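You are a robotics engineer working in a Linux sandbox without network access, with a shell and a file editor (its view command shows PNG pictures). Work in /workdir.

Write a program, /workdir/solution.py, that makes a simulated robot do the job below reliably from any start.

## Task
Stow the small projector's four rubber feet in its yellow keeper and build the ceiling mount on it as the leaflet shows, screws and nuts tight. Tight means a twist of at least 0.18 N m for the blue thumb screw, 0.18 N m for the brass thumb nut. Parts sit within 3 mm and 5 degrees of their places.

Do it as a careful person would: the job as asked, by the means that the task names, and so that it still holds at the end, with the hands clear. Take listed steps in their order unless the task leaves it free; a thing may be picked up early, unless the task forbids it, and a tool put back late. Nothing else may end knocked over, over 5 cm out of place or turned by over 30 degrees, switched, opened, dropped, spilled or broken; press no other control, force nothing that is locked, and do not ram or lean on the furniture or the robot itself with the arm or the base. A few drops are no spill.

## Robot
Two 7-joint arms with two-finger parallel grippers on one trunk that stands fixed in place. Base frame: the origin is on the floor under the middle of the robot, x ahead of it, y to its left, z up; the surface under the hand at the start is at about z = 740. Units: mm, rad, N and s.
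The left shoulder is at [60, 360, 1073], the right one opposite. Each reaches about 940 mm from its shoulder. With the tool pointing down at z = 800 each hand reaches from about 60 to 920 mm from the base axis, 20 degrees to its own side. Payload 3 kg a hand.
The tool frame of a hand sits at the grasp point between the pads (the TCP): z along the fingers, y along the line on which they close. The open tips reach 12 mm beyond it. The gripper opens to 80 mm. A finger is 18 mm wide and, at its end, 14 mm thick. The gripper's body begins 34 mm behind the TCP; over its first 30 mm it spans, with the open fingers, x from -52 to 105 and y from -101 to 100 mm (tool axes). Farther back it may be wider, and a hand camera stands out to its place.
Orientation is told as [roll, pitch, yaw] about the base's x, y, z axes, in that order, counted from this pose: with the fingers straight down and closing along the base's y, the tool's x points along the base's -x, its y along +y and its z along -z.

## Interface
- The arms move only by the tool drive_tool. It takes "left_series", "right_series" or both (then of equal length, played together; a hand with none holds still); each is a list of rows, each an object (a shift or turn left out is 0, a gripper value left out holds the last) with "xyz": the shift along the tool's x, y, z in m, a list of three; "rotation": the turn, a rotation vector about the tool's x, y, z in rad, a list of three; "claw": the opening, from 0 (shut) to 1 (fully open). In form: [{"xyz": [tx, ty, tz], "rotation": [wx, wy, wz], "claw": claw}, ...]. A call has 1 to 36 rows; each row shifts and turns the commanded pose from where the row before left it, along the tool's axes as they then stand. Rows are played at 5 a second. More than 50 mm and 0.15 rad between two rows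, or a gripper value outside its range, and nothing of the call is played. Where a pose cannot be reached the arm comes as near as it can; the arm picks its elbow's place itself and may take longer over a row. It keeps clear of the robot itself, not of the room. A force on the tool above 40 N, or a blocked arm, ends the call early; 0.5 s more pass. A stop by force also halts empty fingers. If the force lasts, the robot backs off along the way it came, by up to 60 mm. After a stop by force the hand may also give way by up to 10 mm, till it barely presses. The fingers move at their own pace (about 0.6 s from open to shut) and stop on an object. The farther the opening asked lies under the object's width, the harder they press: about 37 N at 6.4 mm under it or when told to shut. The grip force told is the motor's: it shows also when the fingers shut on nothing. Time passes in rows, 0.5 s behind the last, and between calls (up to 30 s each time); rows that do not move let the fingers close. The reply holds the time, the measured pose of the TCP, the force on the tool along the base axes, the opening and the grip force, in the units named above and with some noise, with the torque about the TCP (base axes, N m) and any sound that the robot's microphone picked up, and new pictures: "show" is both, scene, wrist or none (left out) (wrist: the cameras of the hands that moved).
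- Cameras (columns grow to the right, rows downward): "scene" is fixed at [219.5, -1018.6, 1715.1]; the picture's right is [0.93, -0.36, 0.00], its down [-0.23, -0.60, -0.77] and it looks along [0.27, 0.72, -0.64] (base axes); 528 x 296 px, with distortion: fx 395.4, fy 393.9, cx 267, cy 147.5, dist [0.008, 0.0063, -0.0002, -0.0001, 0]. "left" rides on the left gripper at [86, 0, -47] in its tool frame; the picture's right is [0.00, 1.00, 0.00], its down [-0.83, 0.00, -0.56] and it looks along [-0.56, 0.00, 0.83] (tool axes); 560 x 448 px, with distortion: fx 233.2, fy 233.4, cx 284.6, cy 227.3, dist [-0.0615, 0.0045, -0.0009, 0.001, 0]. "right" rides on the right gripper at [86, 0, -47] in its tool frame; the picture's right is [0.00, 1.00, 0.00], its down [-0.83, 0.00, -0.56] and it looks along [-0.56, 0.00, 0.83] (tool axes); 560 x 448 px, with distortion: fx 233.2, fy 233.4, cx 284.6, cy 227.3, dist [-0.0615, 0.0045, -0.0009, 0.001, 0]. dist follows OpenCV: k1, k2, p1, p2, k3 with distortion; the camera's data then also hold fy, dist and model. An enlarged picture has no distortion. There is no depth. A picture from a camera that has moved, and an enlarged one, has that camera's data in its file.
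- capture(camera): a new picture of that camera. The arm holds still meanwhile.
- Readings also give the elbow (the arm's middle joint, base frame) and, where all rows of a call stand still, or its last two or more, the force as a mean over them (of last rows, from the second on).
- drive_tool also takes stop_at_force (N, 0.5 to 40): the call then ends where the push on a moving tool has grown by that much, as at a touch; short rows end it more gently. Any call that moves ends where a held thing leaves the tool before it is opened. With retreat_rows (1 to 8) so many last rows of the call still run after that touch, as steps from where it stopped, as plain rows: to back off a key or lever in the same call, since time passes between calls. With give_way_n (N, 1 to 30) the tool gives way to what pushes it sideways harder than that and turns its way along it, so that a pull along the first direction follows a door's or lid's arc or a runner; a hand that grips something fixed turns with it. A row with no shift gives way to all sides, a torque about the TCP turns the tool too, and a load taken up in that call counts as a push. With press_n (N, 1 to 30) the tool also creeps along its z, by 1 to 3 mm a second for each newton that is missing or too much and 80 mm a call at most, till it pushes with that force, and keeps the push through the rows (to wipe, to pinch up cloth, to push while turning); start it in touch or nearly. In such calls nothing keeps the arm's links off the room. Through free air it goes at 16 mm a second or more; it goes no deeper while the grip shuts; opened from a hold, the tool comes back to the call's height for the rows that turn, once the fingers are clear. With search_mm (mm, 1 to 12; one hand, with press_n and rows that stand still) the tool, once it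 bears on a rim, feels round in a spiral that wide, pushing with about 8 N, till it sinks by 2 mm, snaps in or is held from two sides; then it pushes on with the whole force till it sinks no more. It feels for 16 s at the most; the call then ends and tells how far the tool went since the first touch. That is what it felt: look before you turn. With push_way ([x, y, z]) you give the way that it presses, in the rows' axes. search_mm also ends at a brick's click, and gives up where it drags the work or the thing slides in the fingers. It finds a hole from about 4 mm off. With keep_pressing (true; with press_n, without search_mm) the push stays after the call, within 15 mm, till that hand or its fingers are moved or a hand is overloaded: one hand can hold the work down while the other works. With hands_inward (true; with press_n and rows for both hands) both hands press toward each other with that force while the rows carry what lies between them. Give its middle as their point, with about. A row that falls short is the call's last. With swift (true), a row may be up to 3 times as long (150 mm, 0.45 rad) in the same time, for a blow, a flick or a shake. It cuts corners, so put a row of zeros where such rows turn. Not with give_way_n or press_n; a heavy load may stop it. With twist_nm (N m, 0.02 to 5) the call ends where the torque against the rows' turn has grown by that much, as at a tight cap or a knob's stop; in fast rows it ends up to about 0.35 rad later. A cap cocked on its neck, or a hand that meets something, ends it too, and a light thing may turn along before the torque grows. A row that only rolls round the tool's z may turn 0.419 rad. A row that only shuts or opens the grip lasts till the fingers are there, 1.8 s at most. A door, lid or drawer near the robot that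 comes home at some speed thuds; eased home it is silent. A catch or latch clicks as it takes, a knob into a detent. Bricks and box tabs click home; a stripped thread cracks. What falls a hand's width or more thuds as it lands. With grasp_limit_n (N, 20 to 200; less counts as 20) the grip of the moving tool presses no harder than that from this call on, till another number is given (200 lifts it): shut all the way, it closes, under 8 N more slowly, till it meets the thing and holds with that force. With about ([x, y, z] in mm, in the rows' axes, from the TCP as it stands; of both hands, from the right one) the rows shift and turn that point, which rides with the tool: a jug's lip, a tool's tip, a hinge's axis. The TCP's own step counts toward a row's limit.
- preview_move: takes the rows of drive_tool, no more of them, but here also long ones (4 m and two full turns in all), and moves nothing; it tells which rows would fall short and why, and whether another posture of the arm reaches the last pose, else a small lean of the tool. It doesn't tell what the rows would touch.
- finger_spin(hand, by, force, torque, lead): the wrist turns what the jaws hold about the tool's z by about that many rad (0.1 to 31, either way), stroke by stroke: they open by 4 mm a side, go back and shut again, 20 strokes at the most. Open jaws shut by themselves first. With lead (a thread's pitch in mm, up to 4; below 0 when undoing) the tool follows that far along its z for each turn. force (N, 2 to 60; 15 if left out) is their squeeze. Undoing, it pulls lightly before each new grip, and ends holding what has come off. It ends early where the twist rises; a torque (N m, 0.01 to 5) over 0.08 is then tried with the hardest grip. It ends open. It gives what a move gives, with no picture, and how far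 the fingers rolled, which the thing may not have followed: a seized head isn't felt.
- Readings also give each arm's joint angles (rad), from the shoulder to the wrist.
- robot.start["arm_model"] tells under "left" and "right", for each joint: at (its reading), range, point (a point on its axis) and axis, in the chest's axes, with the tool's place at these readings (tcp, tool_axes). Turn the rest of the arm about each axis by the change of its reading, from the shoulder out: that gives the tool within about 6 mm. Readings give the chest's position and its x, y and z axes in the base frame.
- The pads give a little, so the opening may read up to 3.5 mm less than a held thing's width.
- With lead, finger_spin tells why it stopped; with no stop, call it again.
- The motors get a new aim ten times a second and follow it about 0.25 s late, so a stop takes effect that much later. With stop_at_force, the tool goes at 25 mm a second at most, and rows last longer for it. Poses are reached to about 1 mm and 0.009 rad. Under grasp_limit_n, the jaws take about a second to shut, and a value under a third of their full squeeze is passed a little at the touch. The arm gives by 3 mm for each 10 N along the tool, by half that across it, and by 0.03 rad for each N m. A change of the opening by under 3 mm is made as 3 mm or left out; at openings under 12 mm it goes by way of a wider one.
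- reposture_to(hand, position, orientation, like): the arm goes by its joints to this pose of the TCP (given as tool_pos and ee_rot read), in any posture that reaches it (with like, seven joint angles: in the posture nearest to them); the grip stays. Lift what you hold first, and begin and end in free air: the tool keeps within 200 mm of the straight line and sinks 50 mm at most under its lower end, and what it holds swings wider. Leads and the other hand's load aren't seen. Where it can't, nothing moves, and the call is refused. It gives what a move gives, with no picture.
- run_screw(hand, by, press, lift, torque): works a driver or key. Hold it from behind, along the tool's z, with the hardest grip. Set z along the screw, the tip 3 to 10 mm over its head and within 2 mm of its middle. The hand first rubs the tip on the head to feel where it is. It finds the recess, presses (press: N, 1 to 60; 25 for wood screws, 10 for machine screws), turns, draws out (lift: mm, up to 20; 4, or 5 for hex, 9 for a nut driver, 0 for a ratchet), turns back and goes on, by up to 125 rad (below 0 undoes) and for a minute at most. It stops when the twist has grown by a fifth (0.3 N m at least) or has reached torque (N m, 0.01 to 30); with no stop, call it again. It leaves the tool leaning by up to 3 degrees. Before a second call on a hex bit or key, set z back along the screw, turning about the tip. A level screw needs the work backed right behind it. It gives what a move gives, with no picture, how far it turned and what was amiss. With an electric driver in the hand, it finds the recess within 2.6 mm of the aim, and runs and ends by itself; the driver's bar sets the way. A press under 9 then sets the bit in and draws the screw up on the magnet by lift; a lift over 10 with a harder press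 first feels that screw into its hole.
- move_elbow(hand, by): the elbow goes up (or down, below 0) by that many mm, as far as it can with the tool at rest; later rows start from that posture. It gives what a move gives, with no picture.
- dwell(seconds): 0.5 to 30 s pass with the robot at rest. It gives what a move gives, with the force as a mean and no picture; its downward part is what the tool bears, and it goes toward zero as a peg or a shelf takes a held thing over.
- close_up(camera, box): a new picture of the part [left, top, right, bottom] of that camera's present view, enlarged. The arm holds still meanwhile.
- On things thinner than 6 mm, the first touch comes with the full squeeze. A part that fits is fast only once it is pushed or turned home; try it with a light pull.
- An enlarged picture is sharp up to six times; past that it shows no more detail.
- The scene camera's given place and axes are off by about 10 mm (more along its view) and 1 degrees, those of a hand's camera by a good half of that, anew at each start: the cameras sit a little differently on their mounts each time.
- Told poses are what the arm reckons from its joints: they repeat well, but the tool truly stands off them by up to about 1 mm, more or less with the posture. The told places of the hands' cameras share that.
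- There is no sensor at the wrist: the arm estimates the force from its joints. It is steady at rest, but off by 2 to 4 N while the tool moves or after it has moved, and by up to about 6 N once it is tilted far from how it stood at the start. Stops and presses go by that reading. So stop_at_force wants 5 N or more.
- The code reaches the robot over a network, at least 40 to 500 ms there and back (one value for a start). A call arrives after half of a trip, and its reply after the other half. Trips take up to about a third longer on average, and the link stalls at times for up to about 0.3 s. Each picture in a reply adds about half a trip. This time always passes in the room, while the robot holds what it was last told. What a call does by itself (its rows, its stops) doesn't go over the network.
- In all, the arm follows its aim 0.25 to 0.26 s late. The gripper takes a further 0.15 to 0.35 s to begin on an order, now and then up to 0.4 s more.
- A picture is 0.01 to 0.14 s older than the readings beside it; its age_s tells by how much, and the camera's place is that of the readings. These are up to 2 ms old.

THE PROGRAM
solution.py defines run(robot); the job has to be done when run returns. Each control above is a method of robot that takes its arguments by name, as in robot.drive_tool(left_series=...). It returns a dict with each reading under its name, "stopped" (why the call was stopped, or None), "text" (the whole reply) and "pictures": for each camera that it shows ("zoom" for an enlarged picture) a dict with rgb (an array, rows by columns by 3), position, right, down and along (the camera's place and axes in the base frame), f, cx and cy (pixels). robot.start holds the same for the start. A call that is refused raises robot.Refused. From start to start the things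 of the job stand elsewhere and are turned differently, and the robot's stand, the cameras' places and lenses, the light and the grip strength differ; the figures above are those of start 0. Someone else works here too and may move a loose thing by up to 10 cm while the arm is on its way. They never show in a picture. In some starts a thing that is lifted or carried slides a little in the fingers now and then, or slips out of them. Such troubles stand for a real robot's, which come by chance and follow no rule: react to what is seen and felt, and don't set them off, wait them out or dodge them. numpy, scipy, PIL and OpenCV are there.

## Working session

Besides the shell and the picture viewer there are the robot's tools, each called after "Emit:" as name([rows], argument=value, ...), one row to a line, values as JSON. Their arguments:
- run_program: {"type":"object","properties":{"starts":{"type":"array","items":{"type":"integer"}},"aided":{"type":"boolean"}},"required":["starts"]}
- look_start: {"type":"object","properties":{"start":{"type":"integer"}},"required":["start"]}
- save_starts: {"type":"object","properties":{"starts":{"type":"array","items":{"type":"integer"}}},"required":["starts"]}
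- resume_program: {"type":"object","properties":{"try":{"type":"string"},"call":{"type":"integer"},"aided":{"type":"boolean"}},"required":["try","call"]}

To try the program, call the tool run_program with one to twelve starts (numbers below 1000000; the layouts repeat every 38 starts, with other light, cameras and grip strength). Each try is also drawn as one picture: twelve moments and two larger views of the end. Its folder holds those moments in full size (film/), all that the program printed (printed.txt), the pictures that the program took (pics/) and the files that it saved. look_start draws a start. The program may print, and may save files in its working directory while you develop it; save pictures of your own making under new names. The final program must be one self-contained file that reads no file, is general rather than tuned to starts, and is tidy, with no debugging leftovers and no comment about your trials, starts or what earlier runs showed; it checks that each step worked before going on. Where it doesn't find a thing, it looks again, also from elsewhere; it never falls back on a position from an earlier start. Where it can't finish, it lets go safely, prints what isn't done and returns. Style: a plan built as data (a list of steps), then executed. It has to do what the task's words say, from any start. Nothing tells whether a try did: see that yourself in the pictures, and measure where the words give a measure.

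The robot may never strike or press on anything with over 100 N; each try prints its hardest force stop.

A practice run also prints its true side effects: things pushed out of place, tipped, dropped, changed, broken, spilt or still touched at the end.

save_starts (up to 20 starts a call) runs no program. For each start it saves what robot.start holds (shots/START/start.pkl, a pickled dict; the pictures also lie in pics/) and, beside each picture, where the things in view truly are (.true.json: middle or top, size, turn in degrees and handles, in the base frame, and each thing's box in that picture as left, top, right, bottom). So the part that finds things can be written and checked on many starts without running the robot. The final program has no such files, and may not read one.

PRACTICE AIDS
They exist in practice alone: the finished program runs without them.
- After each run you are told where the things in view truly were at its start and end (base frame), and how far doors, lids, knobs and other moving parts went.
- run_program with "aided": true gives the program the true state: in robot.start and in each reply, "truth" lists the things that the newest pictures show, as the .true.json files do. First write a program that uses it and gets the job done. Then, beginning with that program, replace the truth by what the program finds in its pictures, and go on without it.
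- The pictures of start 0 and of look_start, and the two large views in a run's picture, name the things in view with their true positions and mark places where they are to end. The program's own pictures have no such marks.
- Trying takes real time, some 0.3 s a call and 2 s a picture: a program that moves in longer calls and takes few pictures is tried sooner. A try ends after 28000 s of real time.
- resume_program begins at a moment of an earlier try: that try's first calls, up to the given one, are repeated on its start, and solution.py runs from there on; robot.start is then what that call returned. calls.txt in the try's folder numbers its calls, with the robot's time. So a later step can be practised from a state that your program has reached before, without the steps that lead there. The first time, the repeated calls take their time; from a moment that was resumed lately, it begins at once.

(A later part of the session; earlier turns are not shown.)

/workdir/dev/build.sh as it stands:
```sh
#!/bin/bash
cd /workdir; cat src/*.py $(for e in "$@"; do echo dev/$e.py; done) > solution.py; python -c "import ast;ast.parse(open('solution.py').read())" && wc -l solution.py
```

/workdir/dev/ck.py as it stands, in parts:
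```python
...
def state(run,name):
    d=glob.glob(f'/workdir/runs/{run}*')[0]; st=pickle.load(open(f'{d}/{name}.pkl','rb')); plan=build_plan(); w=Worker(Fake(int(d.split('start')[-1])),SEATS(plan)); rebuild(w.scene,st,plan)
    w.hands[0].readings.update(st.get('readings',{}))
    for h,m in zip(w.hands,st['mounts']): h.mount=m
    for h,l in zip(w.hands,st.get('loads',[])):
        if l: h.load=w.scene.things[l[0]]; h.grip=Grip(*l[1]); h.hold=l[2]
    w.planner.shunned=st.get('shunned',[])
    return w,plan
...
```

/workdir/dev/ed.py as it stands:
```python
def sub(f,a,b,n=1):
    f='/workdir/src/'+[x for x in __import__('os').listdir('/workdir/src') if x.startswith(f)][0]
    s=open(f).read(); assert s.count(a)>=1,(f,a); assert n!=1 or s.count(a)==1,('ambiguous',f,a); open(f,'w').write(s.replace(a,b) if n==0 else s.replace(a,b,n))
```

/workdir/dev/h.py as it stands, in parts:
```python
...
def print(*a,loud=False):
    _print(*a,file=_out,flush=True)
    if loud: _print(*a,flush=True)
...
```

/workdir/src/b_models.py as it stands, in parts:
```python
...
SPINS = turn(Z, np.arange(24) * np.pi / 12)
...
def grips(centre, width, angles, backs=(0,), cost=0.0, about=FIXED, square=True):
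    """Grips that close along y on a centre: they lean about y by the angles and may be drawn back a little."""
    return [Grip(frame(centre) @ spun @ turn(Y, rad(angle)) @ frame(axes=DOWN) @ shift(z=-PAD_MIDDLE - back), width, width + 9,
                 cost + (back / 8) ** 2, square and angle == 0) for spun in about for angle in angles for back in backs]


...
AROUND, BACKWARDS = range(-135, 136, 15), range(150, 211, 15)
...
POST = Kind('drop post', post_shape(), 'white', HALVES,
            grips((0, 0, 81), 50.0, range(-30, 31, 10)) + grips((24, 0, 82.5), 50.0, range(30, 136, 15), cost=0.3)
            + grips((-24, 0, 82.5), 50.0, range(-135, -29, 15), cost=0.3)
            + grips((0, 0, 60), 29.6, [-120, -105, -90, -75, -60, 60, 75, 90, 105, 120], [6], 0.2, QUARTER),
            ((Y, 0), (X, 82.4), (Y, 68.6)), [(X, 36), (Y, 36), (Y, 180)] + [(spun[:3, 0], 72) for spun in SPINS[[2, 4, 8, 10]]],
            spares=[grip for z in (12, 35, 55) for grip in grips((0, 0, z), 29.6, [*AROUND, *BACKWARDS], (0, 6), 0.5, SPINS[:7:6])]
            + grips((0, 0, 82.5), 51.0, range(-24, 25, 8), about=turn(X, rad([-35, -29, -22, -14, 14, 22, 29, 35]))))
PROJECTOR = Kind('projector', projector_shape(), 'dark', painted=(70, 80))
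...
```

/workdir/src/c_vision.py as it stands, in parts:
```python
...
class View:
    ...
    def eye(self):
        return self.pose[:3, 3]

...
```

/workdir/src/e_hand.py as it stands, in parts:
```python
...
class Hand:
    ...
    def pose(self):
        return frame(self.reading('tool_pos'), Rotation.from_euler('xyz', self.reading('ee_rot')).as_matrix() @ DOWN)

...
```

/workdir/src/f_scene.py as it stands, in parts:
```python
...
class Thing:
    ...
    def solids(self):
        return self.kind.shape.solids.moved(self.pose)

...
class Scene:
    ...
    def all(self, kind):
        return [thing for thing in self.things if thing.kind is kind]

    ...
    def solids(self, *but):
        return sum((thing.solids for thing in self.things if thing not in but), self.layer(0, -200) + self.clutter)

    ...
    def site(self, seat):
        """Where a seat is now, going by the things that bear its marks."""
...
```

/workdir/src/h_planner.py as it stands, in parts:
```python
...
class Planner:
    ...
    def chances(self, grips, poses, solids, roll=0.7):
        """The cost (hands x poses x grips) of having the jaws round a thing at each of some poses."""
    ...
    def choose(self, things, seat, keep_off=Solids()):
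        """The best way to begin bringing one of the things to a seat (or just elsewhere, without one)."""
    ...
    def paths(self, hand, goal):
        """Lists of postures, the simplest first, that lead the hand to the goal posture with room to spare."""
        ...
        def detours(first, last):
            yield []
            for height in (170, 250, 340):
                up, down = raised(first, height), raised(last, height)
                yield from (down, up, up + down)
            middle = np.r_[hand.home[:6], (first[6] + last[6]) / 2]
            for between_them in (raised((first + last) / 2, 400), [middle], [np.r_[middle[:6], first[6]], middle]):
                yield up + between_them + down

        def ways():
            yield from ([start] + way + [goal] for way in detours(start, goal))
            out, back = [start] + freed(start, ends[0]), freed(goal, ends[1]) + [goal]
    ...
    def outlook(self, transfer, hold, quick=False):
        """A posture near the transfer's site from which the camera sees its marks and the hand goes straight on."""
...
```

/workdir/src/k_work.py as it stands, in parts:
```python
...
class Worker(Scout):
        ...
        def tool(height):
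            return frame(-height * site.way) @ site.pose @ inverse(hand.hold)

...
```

```bash
cd /workdir; cat > dev/t.py <<'E'
exec(open('/workdir/dev/ed.py').read())
sub('b',"""            spares=[grip for z in (12, 35, 55) for grip in grips((0, 0, z), 29.6, [*AROUND, *BACKWARDS], (0, 6), 0.5, SPINS[:7:6])]
""","""            spares=[grip for z in (12, 35, 55) for width, about in ((29.6, SPINS[0:7:6]), (41.5, SPINS[3:10:6]))
                    for grip in grips((0, 0, z), width, [*AROUND, *BACKWARDS], (0, 6), 0.5, about)]
""")
sub('h',"""                yield up + between_them + down
""","""                yield up + between_them + down
            for swing in np.outer([0.2, 0.4], np.eye(7)[1]):  # the whole arm goes up from the shoulder
                yield from ([first - swing] + down, up + [last - swing], [first - swing, last - swing])
""")
E
python dev/t.py; bash dev/build.sh; cat > dev/t.py <<'E'
exec(open('/workdir/dev/plan.py').read())
w,plan=state('044_start14','sb4')
h=w.hands[0]; P=w.planner; sc=w.scene
seat=plan[20].seat
P.shunned=[]
m=P.choose([h.load],seat); goal=P.outlook(m,h.hold)
print(len(list(P.paths(h,goal))))
w,plan=state('044_start16','ck34'); P=w.planner; sc=w.scene; t=sc.all(POST)[0]
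print(len(POST.grips),len(POST.spares))
for G in POST.grips,POST.spares:
    c=P.chances(G,t.pose@POST.turns,sc.solids(t)); print(np.isfinite(c).sum(),c.min())
for i in np.argsort(c,axis=None)[:8]:
    k,v,g=np.unravel_index(i,c.shape); T=t.pose@POST.turns[v]@G[g].tool; print(c[k,v,g].round(1),k,G[g].width,G[g].tool[:3,3],T[:3,2],T[2,1].round(2))
try:
    m=P.choose([t],plan[34].seat); print(m.final,m.grip.width,m.site.pose.round(2),(m.site.pose@m.grip.tool)[2,:3])
except Blocked as e: print(e)
E
python dev/t.py
```

```text
2591 solution.py
4
27 745
0 inf
9 2.721635271664769
2.7 0 41.5 [ 1.64  1.64 10.02] [ 0.38 -0.49 -0.78] -0.03
3.0 0 41.5 [-6.66 -6.66  9.87] [ 0.25 -0.3  -0.92] 0.03
3.0 0 41.5 [6.41 6.41 6.66] [ 0.37 -0.47 -0.8 ] -0.03
3.0 0 41.5 [ 5.95  5.95 10.3 ] [ 0.31 -0.38 -0.87] -0.03
3.1 0 41.5 [ 3.55  3.55 14.43] [ 0.43 -0.56 -0.71] -0.03
3.5 0 41.5 [ 7.01  7.01 13.58] [ 0.41 -0.53 -0.74] -0.03
3.6 0 41.5 [ 6.28  6.28 31.67] [ 0.44 -0.58 -0.69] -0.03
3.6 0 41.5 [ 5.83  5.83 28.59] [ 0.46 -0.61 -0.65] -0.03
no way is found to move the drop post
```

```bash
cd /workdir && ls && ls bak && cat dev/t.py && wc -l src/*
```

```text
bak
ck
dev
m1.png
m2.png
m3.png
pics
runs
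shots
solution.py
src
start0
c10a
c11a
c11b
c12a
c12b
c5a
c6a
c6b
c7a
c8a
c8b
c9a
exec(open('/workdir/dev/plan.py').read())
w,plan=state('044_start14','sb4')
h=w.hands[0]; P=w.planner; sc=w.scene
seat=plan[20].seat
P.shunned=[]
m=P.choose([h.load],seat); goal=P.outlook(m,h.hold)
print(len(list(P.paths(h,goal))))
w,plan=state('044_start16','ck34'); P=w.planner; sc=w.scene; t=sc.all(POST)[0]
print(len(POST.grips),len(POST.spares))
for G in POST.grips,POST.spares:
    c=P.chances(G,t.pose@POST.turns,sc.solids(t)); print(np.isfinite(c).sum(),c.min())
for i in np.argsort(c,axis=None)[:8]:
    k,v,g=np.unravel_index(i,c.shape); T=t.pose@POST.turns[v]@G[g].tool; print(c[k,v,g].round(1),k,G[g].width,G[g].tool[:3,3],T[:3,2],T[2,1].round(2))
try:
    m=P.choose([t],plan[34].seat); print(m.final,m.grip.width,m.site.pose.round(2),(m.site.pose@m.grip.tool)[2,:3])
except Blocked as e: print(e)
   326 src/a_geometry.py
   272 src/b_models.py
   251 src/c_vision.py
    98 src/d_arm.py
   174 src/e_hand.py
   129 src/f_scene.py
   236 src/g_search.py
   416 src/h_planner.py
    47 src/i_plan.py
   277 src/j_scout.py
   354 src/k_work.py
    11 src/l_run.py
  2591 total
```

```bash
cd /workdir && cp -r src bak/c13a && cat src/h_planner.py
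```

```text
# ----------------------------------------------------------------------------------------------- planner

HOVER, LIFT = 70.0, 30.0
EASY_REACH = 765.0  # how far from its shoulder, seen from above, a hand still works well upright
OUTPOSTS = [(x, y, 0) for x, y in SOCKETS] + [(0, -165, 0)]  # where on the projector it has to: the sockets, and before the pin
TRAIL = 92.0  # the radius at which the projector's friction on the table acts
DIRECT, STAGED, AWKWARD = range(3)  # routes in one go, by way of stops, and beginning with a spare grip
Transfer = namedtuple('Transfer', 'thing hand grip source site final')
Pull = namedtuple('Pull', 'hand grip poses')


def cheapest_route(costs, to_site):
    """The total cost and the legs (from, to, choice) of the best route, given the cost of each choice at each node.

    Node 0 is the start. The route ends at node 1 if that is a site, else at any other node.
    """
    to_go = np.full(len(costs), np.inf)
    to_go[1:2 if to_site else None] = 0.0
    for _ in range(3 * to_site):
        to_go[2:] = (costs[2:] + (costs + to_go[:, None]).min(0)).min(1) + 3.0
    total, node, legs = (costs[0] + costs + to_go[:, None]).min(), 0, []
    while np.isfinite(total) and to_go[node] > 0:
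        legs.append((node, *np.unravel_index((costs[node] + costs + to_go[:, None]).argmin(), costs.shape)))
        node = legs[-1][1]
    return total, legs


class Planner:
    """Finds grips, stops on the way and paths that are within reach and clear of the scene."""

    def __init__(self, scene, hands):
        self.scene, self.hands = scene, hands
        self.shunned = []  # tool poses with which something went wrong

    @contextmanager
    def trying(self, tool):
        try:
            yield
        except Setback:
            self.shunned.append(tool)
            raise

    # grips and routes

    def chances(self, grips, poses, solids, roll=0.7):
        """The cost (hands x poses x grips) of having the jaws round a thing at each of some poses."""
        tools = (poses[:, None] @ np.array([grip.tool for grip in grips])).reshape(-1, 4, 4)
        lean, rolled = np.arccos(np.clip(-tools[:, 2, 2], -1, 1)), np.abs(tools[:, 2, 1])
        cost = np.tile([grip.cost for grip in grips], len(poses)) + 0.6 * lean ** 2 + 4 * rolled ** 2
        for tool in self.shunned:
            cost += 1.5 * np.exp(-(((tools - tool)[:, :3] / [0.9, 0.9, 0.9, 40]) ** 2).sum((1, 2)))
        opened, shut = np.array([[finger_balls(grip.opening), finger_balls(grip.width)] for grip in grips]).swapaxes(0, 1)
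        live = np.flatnonzero((lean < 1.62) & (rolled < roll))
        for spheres, least, easy in ((PALM[::9], 4, 4), (PALM, 4, 16), (opened, 0.7, 3), (shut, 0.7, 2)):
            room = solids.room(carried(tools[live], spheres if spheres.ndim == 2 else spheres[live % len(spheres)]), easy)
            cost[live] += 1.5 * ((easy - room) / easy) ** 2
            live = live[room >= least]
        costs = np.full((2, len(tools)), np.inf)
        for k, hand in enumerate(self.hands if len(live) else []):
            joints, strain = hand.arm.postures(tools[live])
            reached = np.isfinite(strain)
            room = solids.room(hand.arm.balls(joints[reached]), 10)
            costs[k, live[reached]] = np.where(room >= 10, cost[live[reached]] + strain[reached], np.inf)
        return costs.reshape(2, len(poses), -1)

    def can_grip(self, thing, solids):
        kind = thing.kind
        return any(np.isfinite(self.chances(grips, thing.pose @ kind.turns, solids)).any() for grips in (kind.grips, kind.spares))

    def stops(self, thing, solids, on_projector):
        """Poses where a thing can be set down, to be gripped anew or to be out of the way."""
        scene, kind = self.scene, thing.kind
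        free = scene.free[(scene.free[:, 2] > 0.8 * kind.radius) & scene.over_table(scene.free, 100)]
        upside_down = kind.round and bool(thing.pose[2, 2] < -0.6)
        topples = [kind.resting(turn(Y, rad(115)))] * (upside_down and kind is SCREW)  # it falls onto its side from there
        spots = np.c_[free[:, :2], np.full(len(free), scene.table + 15)]
        room = Solids(solids.poses[1:], solids.sizes[1:]).distance(spots)
        merit = np.minimum(room, 110 + kind.radius) - 0.08 * np.hypot(spots[:, 0] - 520, spots[:, 1])
        places = []
        while len(places) < 7 and merit.max(initial=-np.inf) > -np.inf:
            best = spots[merit.argmax()]
            merit[np.linalg.norm(spots - best, axis=1) < 90] = -np.inf
            places += [(shift(best[0], best[1], scene.table), kind.rests + topples)]
        if on_projector and kind in (NUT, SPACER, FOOT, POST, DISC):
            tops = [(0, 0, PLATEAU)] + [(x, y, DECK) for x, y in ((-45, 86), (0, 86), (45, 86), (-110, 0), (110, 0)) if kind.round]
            places += [(scene.projector.pose @ shift(*top), kind.rests[:1 + 2 * upside_down]) for top in tops]
        found = []
        for place, rests in places:
            for rest in rests:
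                count = 1 if kind.round and abs(rest[2, 2]) > 0.99 else 6 if kind is DISC else 12
                found += [place @ turn(Z, k * np.pi / 6) @ rest for k in range(count)]
        found = np.reshape(found, (-1, 4, 4))
        return found[solids.room(carried(shift(z=7) @ found, kind.balls), 6) >= 6]

    def choose(self, things, seat, keep_off=Solids()):
        """The best way to begin bringing one of the things to a seat (or just elsewhere, without one)."""
        site, found = seat and self.scene.site(seat), []
        for effort, enough in [(DIRECT, 0), (STAGED, 6), (AWKWARD, 12)][not seat:]:
            for thing in things:
                if min([cost for cost, _ in found], default=np.inf) > enough:
                    found += self.route(thing, site, effort, keep_off)
        if not found:
            raise Blocked(f'no way is found to move the {things[0].kind.name}')
        return min(found, key=lambda way: way[0])[1]

    def route(self, thing, site, effort, keep_off):
        """The cost and the first leg of the best route from a thing's pose to the site."""
        kind, solids = thing.kind, self.scene.solids(thing)
        holder = next((hand for hand in self.hands if hand.load is thing), None)
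        poses, extra = [pose @ kind.turns for pose in [thing.pose] + ([site.pose] if site else [])], []
        if holder:
            extra = [holder.grip._replace(tool=inverse(holder.hold))]
        elif effort == AWKWARD:
            cost = self.chances(kind.spares, poses[0], solids).min((0, 1))
            extra = [kind.spares[k] for k in np.argsort(cost)[:min(30, np.isfinite(cost).sum())]]
        grips = kind.grips + extra
        costs = [self.chances(grips, each, solids) for each in poses]
        if holder:
            costs[0][:] = np.inf
            costs[0][self.hands.index(holder), 0, -1] = 0
        if site:
            costs[1][..., [grip.spare for grip in grips]] = np.inf
        if not all(np.isfinite(each).any() for each in costs):
            return []
        stops = [] if effort == DIRECT else self.stops(thing, solids + keep_off, bool(site))
        if len(stops):
            stops = stops[:, None] @ kind.turns[::2 if kind.round else 1]
            poses += list(stops)
            costs += np.split(self.chances(grips, stops.reshape(-1, 4, 4), solids, 0.4 if kind.round else 0.7), len(stops), 1)
        covered = solids.room(carried(frame(np.outer([0.3, 0.6, 1], LIFT * Z)) @ thing.pose, kind.balls), 0).min() < -1
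        best = np.array([each.min(1).ravel() for each in costs])
        for _ in range(120):
            total, legs = cheapest_route(best, bool(site))
            transfers = []
            for first, last, choice in legs:
                k, g = divmod(choice, len(grips))
                turns = [costs[node][k, :, g].argmin() for node in (first, last)]
                source, target, final = poses[first][turns[0]], poses[last][turns[1]], bool(site) and last == 1
                end = site._replace(pose=target) if final else Site(target, -Z, 35.0 if holder and holder.askew else 2.0, [])
                transfers.append(Transfer(thing, self.hands[k], grips[g], source, end, final))
                flaw = self.flaw(transfers[-1], held=bool(holder) and first == 0)
                if flaw is not None:
                    node = (first, last)[flaw]
                    costs[node][k, turns[flaw], g] = np.inf
                    best[node, choice] = costs[node][k, :, g].min()
                    break
            else:
                return [(total + 6 * covered, transfers[0])] if legs else []
        return []

    def flaw(self, transfer, held):
        """Which end of a transfer (0 or 1) the hand cannot come up to, if any."""
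        end = 0
        with suppress(Blocked):
            if not held:
                self.hover(transfer.hand, transfer.source @ transfer.grip.tool, transfer.thing, transfer.grip.opening)
            end = 1
            self.hover(transfer.hand, transfer.site.pose @ transfer.grip.tool, transfer.thing, transfer.grip.opening)
            self.outlook(transfer, inverse(transfer.grip.tool), quick=True)
            return None
        return end

    def in_place(self, thing, grips, poses, roll=0):
        """The best hand, grip and pose for working on a seated thing; the hand can roll on by so many poses each way."""
        costs = self.chances(grips, poses, self.scene.solids(thing))
        costs = np.max([np.roll(costs, k, 1) for k in range(-roll, roll + 1)], 0)
        costs += np.array([np.linalg.norm(hand.pose[:3, 3] - thing.middle) / 600 for hand in self.hands])[:, None, None]
        if not np.isfinite(costs.min()):
            raise Blocked(f'the {thing.kind.name} cannot be reached from above')
        k, variant, g = np.unravel_index(costs.argmin(), costs.shape)
        return self.hands[k], grips[g], poses[variant]

    def along_axis(self, thing):
        poses = frame(self.scene.site(thing.seat).pose[:3, 3]) @ SPINS
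        return self.in_place(thing, [grip for grip in thing.kind.grips if grip.square], poses, 3 * bool(thing.seat.pitch))

    def across_leg(self, screw):
        arm = self.scene.anchor(screw.seat.clamps)
        pose = self.scene.site(arm.seat).pose
        return self.in_place(arm, LEG_GRIPS[np.sign(apply(inverse(pose), screw.middle)[1])], pose[None])

    # making room

    def make_room(self, things, need, deep=True):
        """A transfer or a pull that leads towards need(thing) no longer being blocked for one of the things."""
        scene = self.scene

        def possible(thing, without, pose=None):
            with scene.supposing([other for other in without if other is not thing], pose), suppress(Blocked):
                return bool(need(thing))
            return False

        movable = scene.loose()
        for thing in things:
            near = [other for other in scene.loose() if other is not thing
                    and (thing.gap_to(other) < 170 or other in scene.riders())]
            if near and possible(thing, near):
                for other in sorted(near, key=thing.gap_to, reverse=True):
                    if len(near) > 1 and possible(thing, [each for each in near if each is not other]):
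                        near.remove(other)
                with suppress(Blocked):
                    return self.set_aside(near, Solids(), deep)
                movable = [other for other in movable if other not in near]
        if not deep or any(possible(thing, movable) for thing in things):
            raise Blocked(f'the {things[0].kind.name} is hemmed in')
        return self.drag(lambda pose: any(possible(thing, movable, pose) for thing in things))

    def set_aside(self, things, keep_off, deep=True, far=False):
        """A move towards having one of the things elsewhere: deep allows clearing others away, far even a pull."""
        try:
            return self.choose(things, None, keep_off)
        except Blocked:
            if not deep:
                raise
        return self.make_room(things, lambda thing: self.choose([thing], None, keep_off), deep=far)

    def stretch(self, pose):
        """How far the hands have to reach for the work on the projector if it has this pose."""
        shoulders = np.array([hand.arm.shoulder for hand in self.hands])
        return np.linalg.norm((apply(pose, OUTPOSTS)[:, None] - shoulders)[..., :2], axis=-1).min(1).max()

    def pulls(self):
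        """Straight pulls on a socket: each with its cost, the socket, the projector's poses and the loose things in its way."""
        scene, start = self.scene, self.scene.projector.pose
        others = [thing for thing in scene.things if thing is not scene.projector and thing not in scene.riders()]
        for k, socket in enumerate(np.c_[SOCKETS, np.zeros(4)]):
            for angle in rad(np.arange(-100, 101, 20)):
                step, poses = 10 * rotation(Z, angle) @ unit(start[:3, :3] @ socket), [start]
                for _ in range(18):
                    lever, pivot = poses[-1][:3, :3] @ socket, apply(poses[-1], socket)
                    spin = np.cross(lever, step)[2] / (TRAIL ** 2 + lever @ lever)
                    poses.append(frame(pivot + step) @ turn(Z, spin) @ frame(-pivot) @ poses[-1])
                flanks = carried(np.array(poses), FLANKS)
                gaps = np.array([thing.solids.room(flanks, 10) for thing in others])
                hit = np.maximum.accumulate(gaps < gaps[:, :1] - 1.5, axis=1)
                for n in range(2, len(poses), 2):
                    swept = [thing for thing, flag in zip(others, hit[:, n]) if flag]
                    if not all(thing.kind.grips for thing in swept) or not scene.over_table(flanks[n], 10).all():
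                        break
                    strain = max(self.stretch(poses[n]) - EASY_REACH, 0) / 12
                    yield n / 10 + len(swept) + 3 * apart(start, poses[n])[1] + strain, k, poses[:n + 1], swept

    def drag(self, good):
        """The next move towards having the projector at a pose that is good, if need be by a zigzag of pulls."""
        start = self.scene.projector.pose
        with suppress(Blocked):
            return self.drag_once(good)
        if any(good(shift(-back) @ start) for back in (70, 140)):
            for gain in (50, 30, 12):
                with suppress(Blocked):
                    return self.drag_once(lambda pose: pose[0, 3] < start[0, 3] - gain)
        raise Blocked('no way is found to make room')

    def drag_once(self, good):
        """A pull that leaves the projector at a pose that is good, or a move that clears the way for it."""
        scene, stuck = self.scene, []
        for _, socket, poses, swept in sorted(self.pulls(), key=lambda pull: pull[0]):
            if any(set(things) <= set(swept) for things in stuck) or not good(poses[-1]):
                continue
            costs = 0
            for pose in poses[0], poses[-1]:
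                with scene.supposing(swept, pose):
                    costs = costs + self.chances(SOCKET_GRIPS[socket], pose[None], scene.solids())[:, 0]
            for k, g in zip(*np.unravel_index(np.argsort(costs, axis=None)[:8], costs.shape)):
                hand, grip = self.hands[k], SOCKET_GRIPS[socket][g]
                if not np.isfinite(costs[k, g]) or self.follow(
                        hand, hand.arm.posture(poses[0] @ grip.tool), [pose @ grip.tool for pose in poses]) is None:
                    continue
                if not swept:
                    return Pull(hand, grip, poses)
                with suppress(Blocked):
                    return self.set_aside(swept, sum((PROJECTOR.shape.solids.moved(pose) for pose in poses[::-4]), Solids()))
                stuck.append(swept)
                break
        raise Blocked('no single pull will do')

    # paths

    def room(self, hand, joints, solids, gap, load=None, most=30.0):
        """The narrowest gap to the scene for each posture of an arm, with a load (kind and hold) if it has one."""
        tools = hand.arm.tool(joints)
        spheres = [carried(tools, np.vstack([PALM, finger_balls(gap)])), hand.arm.balls(joints)]
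        if load:
            spheres.append(carried(tools @ load[1], load[0].balls))
        return solids.room(np.hstack(spheres), most)

    def require_room(self, hand, tool, thing):
        """Make sure that the hand, as it is, can go on to a tool pose and touches nothing there but the thing."""
        joints = self.follow(hand, hand.joints, [tool])
        if joints is None or self.room(hand, joints, self.scene.solids(thing), hand.gap)[0] < -0.8:
            raise Blocked(f'there is no room for the hand at the {thing.kind.name}')

    def lift(self, thing):
        """The straight move that gets a thing clear of what it lies on or sticks in."""
        ways = LIFT * np.array([Z, 2 * Z] + [2 * thing.pose[:3, 2]] * (thing.kind is PIN and thing in self.scene.riders()))
        return ways[self.scene.solids(thing).room(carried(frame(ways) @ thing.pose, thing.kind.balls), 5).argmax()]

    def follow(self, hand, joints, poses):
        """Postures near the given one for some poses, or None where one is out of reach."""
        found, cost = hand.arm.postures(np.array(poses), joints, 2.0)
        return found if np.isfinite(cost).all() and np.abs(found - joints).max() < 1.3 else None

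    def paths(self, hand, goal):
        """Lists of postures, the simplest first, that lead the hand to the goal posture with room to spare."""
        solids = self.scene.solids(hand.load) + self.scene.unknown
        load = hand.load and (hand.load.kind, hand.hold)
        start = hand.joints
        ends = self.room(hand, np.array([start, goal]), solids, hand.gap, load)

        def raised(joints, height):
            pose = hand.arm.tool(joints)
            rise = self.scene.table + height - pose[2, 3]
            if rise < 25:
                return []
            inward = unit((hand.arm.shoulder - pose[:3, 3]) * [1, 1, 0])
            found, cost = hand.arm.postures(frame(rise * Z + inward * [[0], [0.3 * rise], [rise]]) @ pose, joints, 1.0)
            return list(found[np.isfinite(cost)][:1])

        def freed(joints, room):
            pose = hand.arm.tool(joints)
            lines = unit(np.array([-pose[:3, 2], Z, Z + X, Z - X, Z + Y, Z - Y, -X]))[:, None] * np.arange(10, 61, 10)[:, None]
            found, cost = hand.arm.postures(frame(lines.reshape(-1, 3)) @ pose, joints, 2.0)
            gain = np.where(np.isfinite(cost), self.room(hand, found, solids, hand.gap, load) - room, -np.inf).reshape(-1, 6).sum(1)
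            return [found[6 * gain.argmax() + 5]] if room < 20 and gain.max() > 0 else []

        def detours(first, last):
            yield []
            for height in (170, 250, 340):
                up, down = raised(first, height), raised(last, height)
                yield from (down, up, up + down)
            middle = np.r_[hand.home[:6], (first[6] + last[6]) / 2]
            for between_them in (raised((first + last) / 2, 400), [middle], [np.r_[middle[:6], first[6]], middle]):
                yield up + between_them + down
            for swing in np.outer([0.2, 0.4], np.eye(7)[1]):  # the whole arm goes up from the shoulder
                yield from ([first - swing] + down, up + [last - swing], [first - swing, last - swing])

        def ways():
            yield from ([start] + way + [goal] for way in detours(start, goal))
            out, back = [start] + freed(start, ends[0]), freed(goal, ends[1]) + [goal]
            if len(out + back) > 2:
                yield from (out + way + back for way in detours(out[-1], back[0]))

        narrow = []
        for way in ways():
            way = self.subdivided(hand, way)
            joints = np.vstack([np.linspace(a, b, 2 + int(np.abs(b - a).max() / 0.04)) for a, b in zip(way, way[1:])])
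            places = hand.arm.tool(joints)[:, :3, 3]
            away = np.linalg.norm(places - places[[0, -1], None], axis=2)
            wanted, least = (np.minimum(most, (ends[:, None] - 1 + rise * away).min(0)) for most, rise in ((25, 0.25), (5, 0.05)))
            room = self.room(hand, joints, solids, hand.gap, load)
            if (room >= wanted).all():
                yield way[1:]
            elif (room >= least).all():
                narrow.append((np.maximum(wanted - room, 0).sum(), way[1:]))
        yield from (way for _, way in sorted(narrow, key=lambda entry: entry[0]))

    def subdivided(self, hand, way):
        """The same path with more postures where the tool would stray far from a straight line."""
        if len(way) > 2:
            return self.subdivided(hand, way[:2]) + self.subdivided(hand, way[1:])[1:]
        places = hand.arm.tool(np.linspace(*way, 9))[:, :3, 3]
        stray = np.linalg.norm(places - np.linspace(places[0], places[-1], 9), axis=1).max()
        if stray < 150 and places[:, 2].min() > places[[0, -1], 2].min() - 35 and np.abs(way[1] - way[0]).max() < 2.6:
            return way
        return self.subdivided(hand, [way[0], (way[0] + way[1]) / 2, way[1]])

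    def hover(self, hand, tool, thing=None, opening=0.0):
        """The posture from which the hand goes straight on to a tool pose; with a thing, that line has to be clear."""
        way = self.follow(hand, hand.arm.posture(tool), [tool @ shift(z=-back) for back in np.linspace(HOVER, 10, 5)])
        if way is None or thing and self.room(hand, way, self.scene.solids(thing), opening).min() < 0.5:
            raise Blocked('no clear way down')
        return way[0]

    def outlook(self, transfer, hold, quick=False):
        """A posture near the transfer's site from which the camera sees its marks and the hand goes straight on."""
        thing, hand, site, gap = transfer.thing, transfer.hand, transfer.site, transfer.grip.width
        solids = self.scene.solids(thing)
        first = frame(-(site.depth + 8) * site.way) @ site.pose @ inverse(hold)
        offsets = [(up, back, side) for up in (15, 40, 70) for back in (0, 50, 100) for side in (0, 50, 100)]
        poses = np.array([shift(z=up) @ first @ shift(x=-side, z=-back) for up, back, side in offsets])
        found, cost = hand.arm.postures(poses, hand.arm.posture(site.pose @ inverse(hold)), 1.0)
        cost = cost + np.linalg.norm(poses[:, :3, 3] - first[:3, 3], axis=1) / 40
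        for mark in [] if quick else site.marks:
            ring = np.c_[circle(*mark[:2], 8)[::9], np.full(8, mark[2])]
            for k in np.flatnonzero(np.isfinite(cost)):
                camera = poses[k] @ hand.mount
                hiding = hand_solids(gap).moved(poses[k]) + thing.kind.shape.solids.moved(poses[k] @ hold)
                local = apply(inverse(camera), ring)
                seen = (hiding + solids.near(camera[:3, 3], 250)).hits(camera[:3, 3], ring) > 0.9
                cost[k] += 15 * (1 - (seen & (np.abs(local[:, :2]) < local[:, 2:] * [0.95, 0.75]).all(1)).mean())
        for k in np.argsort(cost)[:np.isfinite(cost).sum()]:
            way = self.follow(hand, found[k], [between(poses[k], first, share) for share in (0, 0.25, 0.5, 0.75, 1)])
            if way is not None and (self.room(hand, way, solids, gap, (thing.kind, hold)) > [8, 4, 3, 2, 0]).all():
                return found[k]
        raise Blocked('no clear way in')

    def viewpoints(self, hand, point, distances, count, avoid):
        """Postures, as unlike as can be, from which the hand's camera faces a point."""
        options = [(yaw, pitch, back) for yaw in range(-180, 180, 30) for pitch in (10, 35, 55) for back in distances]
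        facing = frame(axes=DOWN @ hand.mount[:3, :3])
        level = np.arccos(hand.mount[2, 2])
        cameras = np.array([frame(point) @ turn(Z, rad(yaw)) @ turn(Y, level - rad(pitch)) @ facing @ shift(z=-back)
                            for yaw, pitch, back in options])
        joints, cost = hand.arm.postures(cameras @ inverse(hand.mount))
        solids = self.scene.solids(hand.load)
        usable = (cost < 2.5) & (self.room(hand, joints, solids + self.scene.unknown + avoid, 80) > 12)
        hidden = [solids.hits(camera[:3, 3], point[None] + 10 * Z)[0] < 0.9 for camera in cameras]
        traits = np.c_[cameras[:, :3, :3].reshape(-1, 9), np.array(options)[:, 2] / 110]
        merit, cost, chosen = np.where(usable, 9 - cost, -np.inf), np.where(usable, 0.2 * cost + hidden, 0), []
        while len(chosen) < min(count, usable.sum()):
            chosen.append((merit - cost).argmax())
            merit = np.minimum(merit, np.linalg.norm(traits - traits[chosen[-1]], axis=1))
            merit[chosen[-1]] = -np.inf
        return [joints[k] for k in sorted(chosen, key=lambda k: joints[k, 6])]
```

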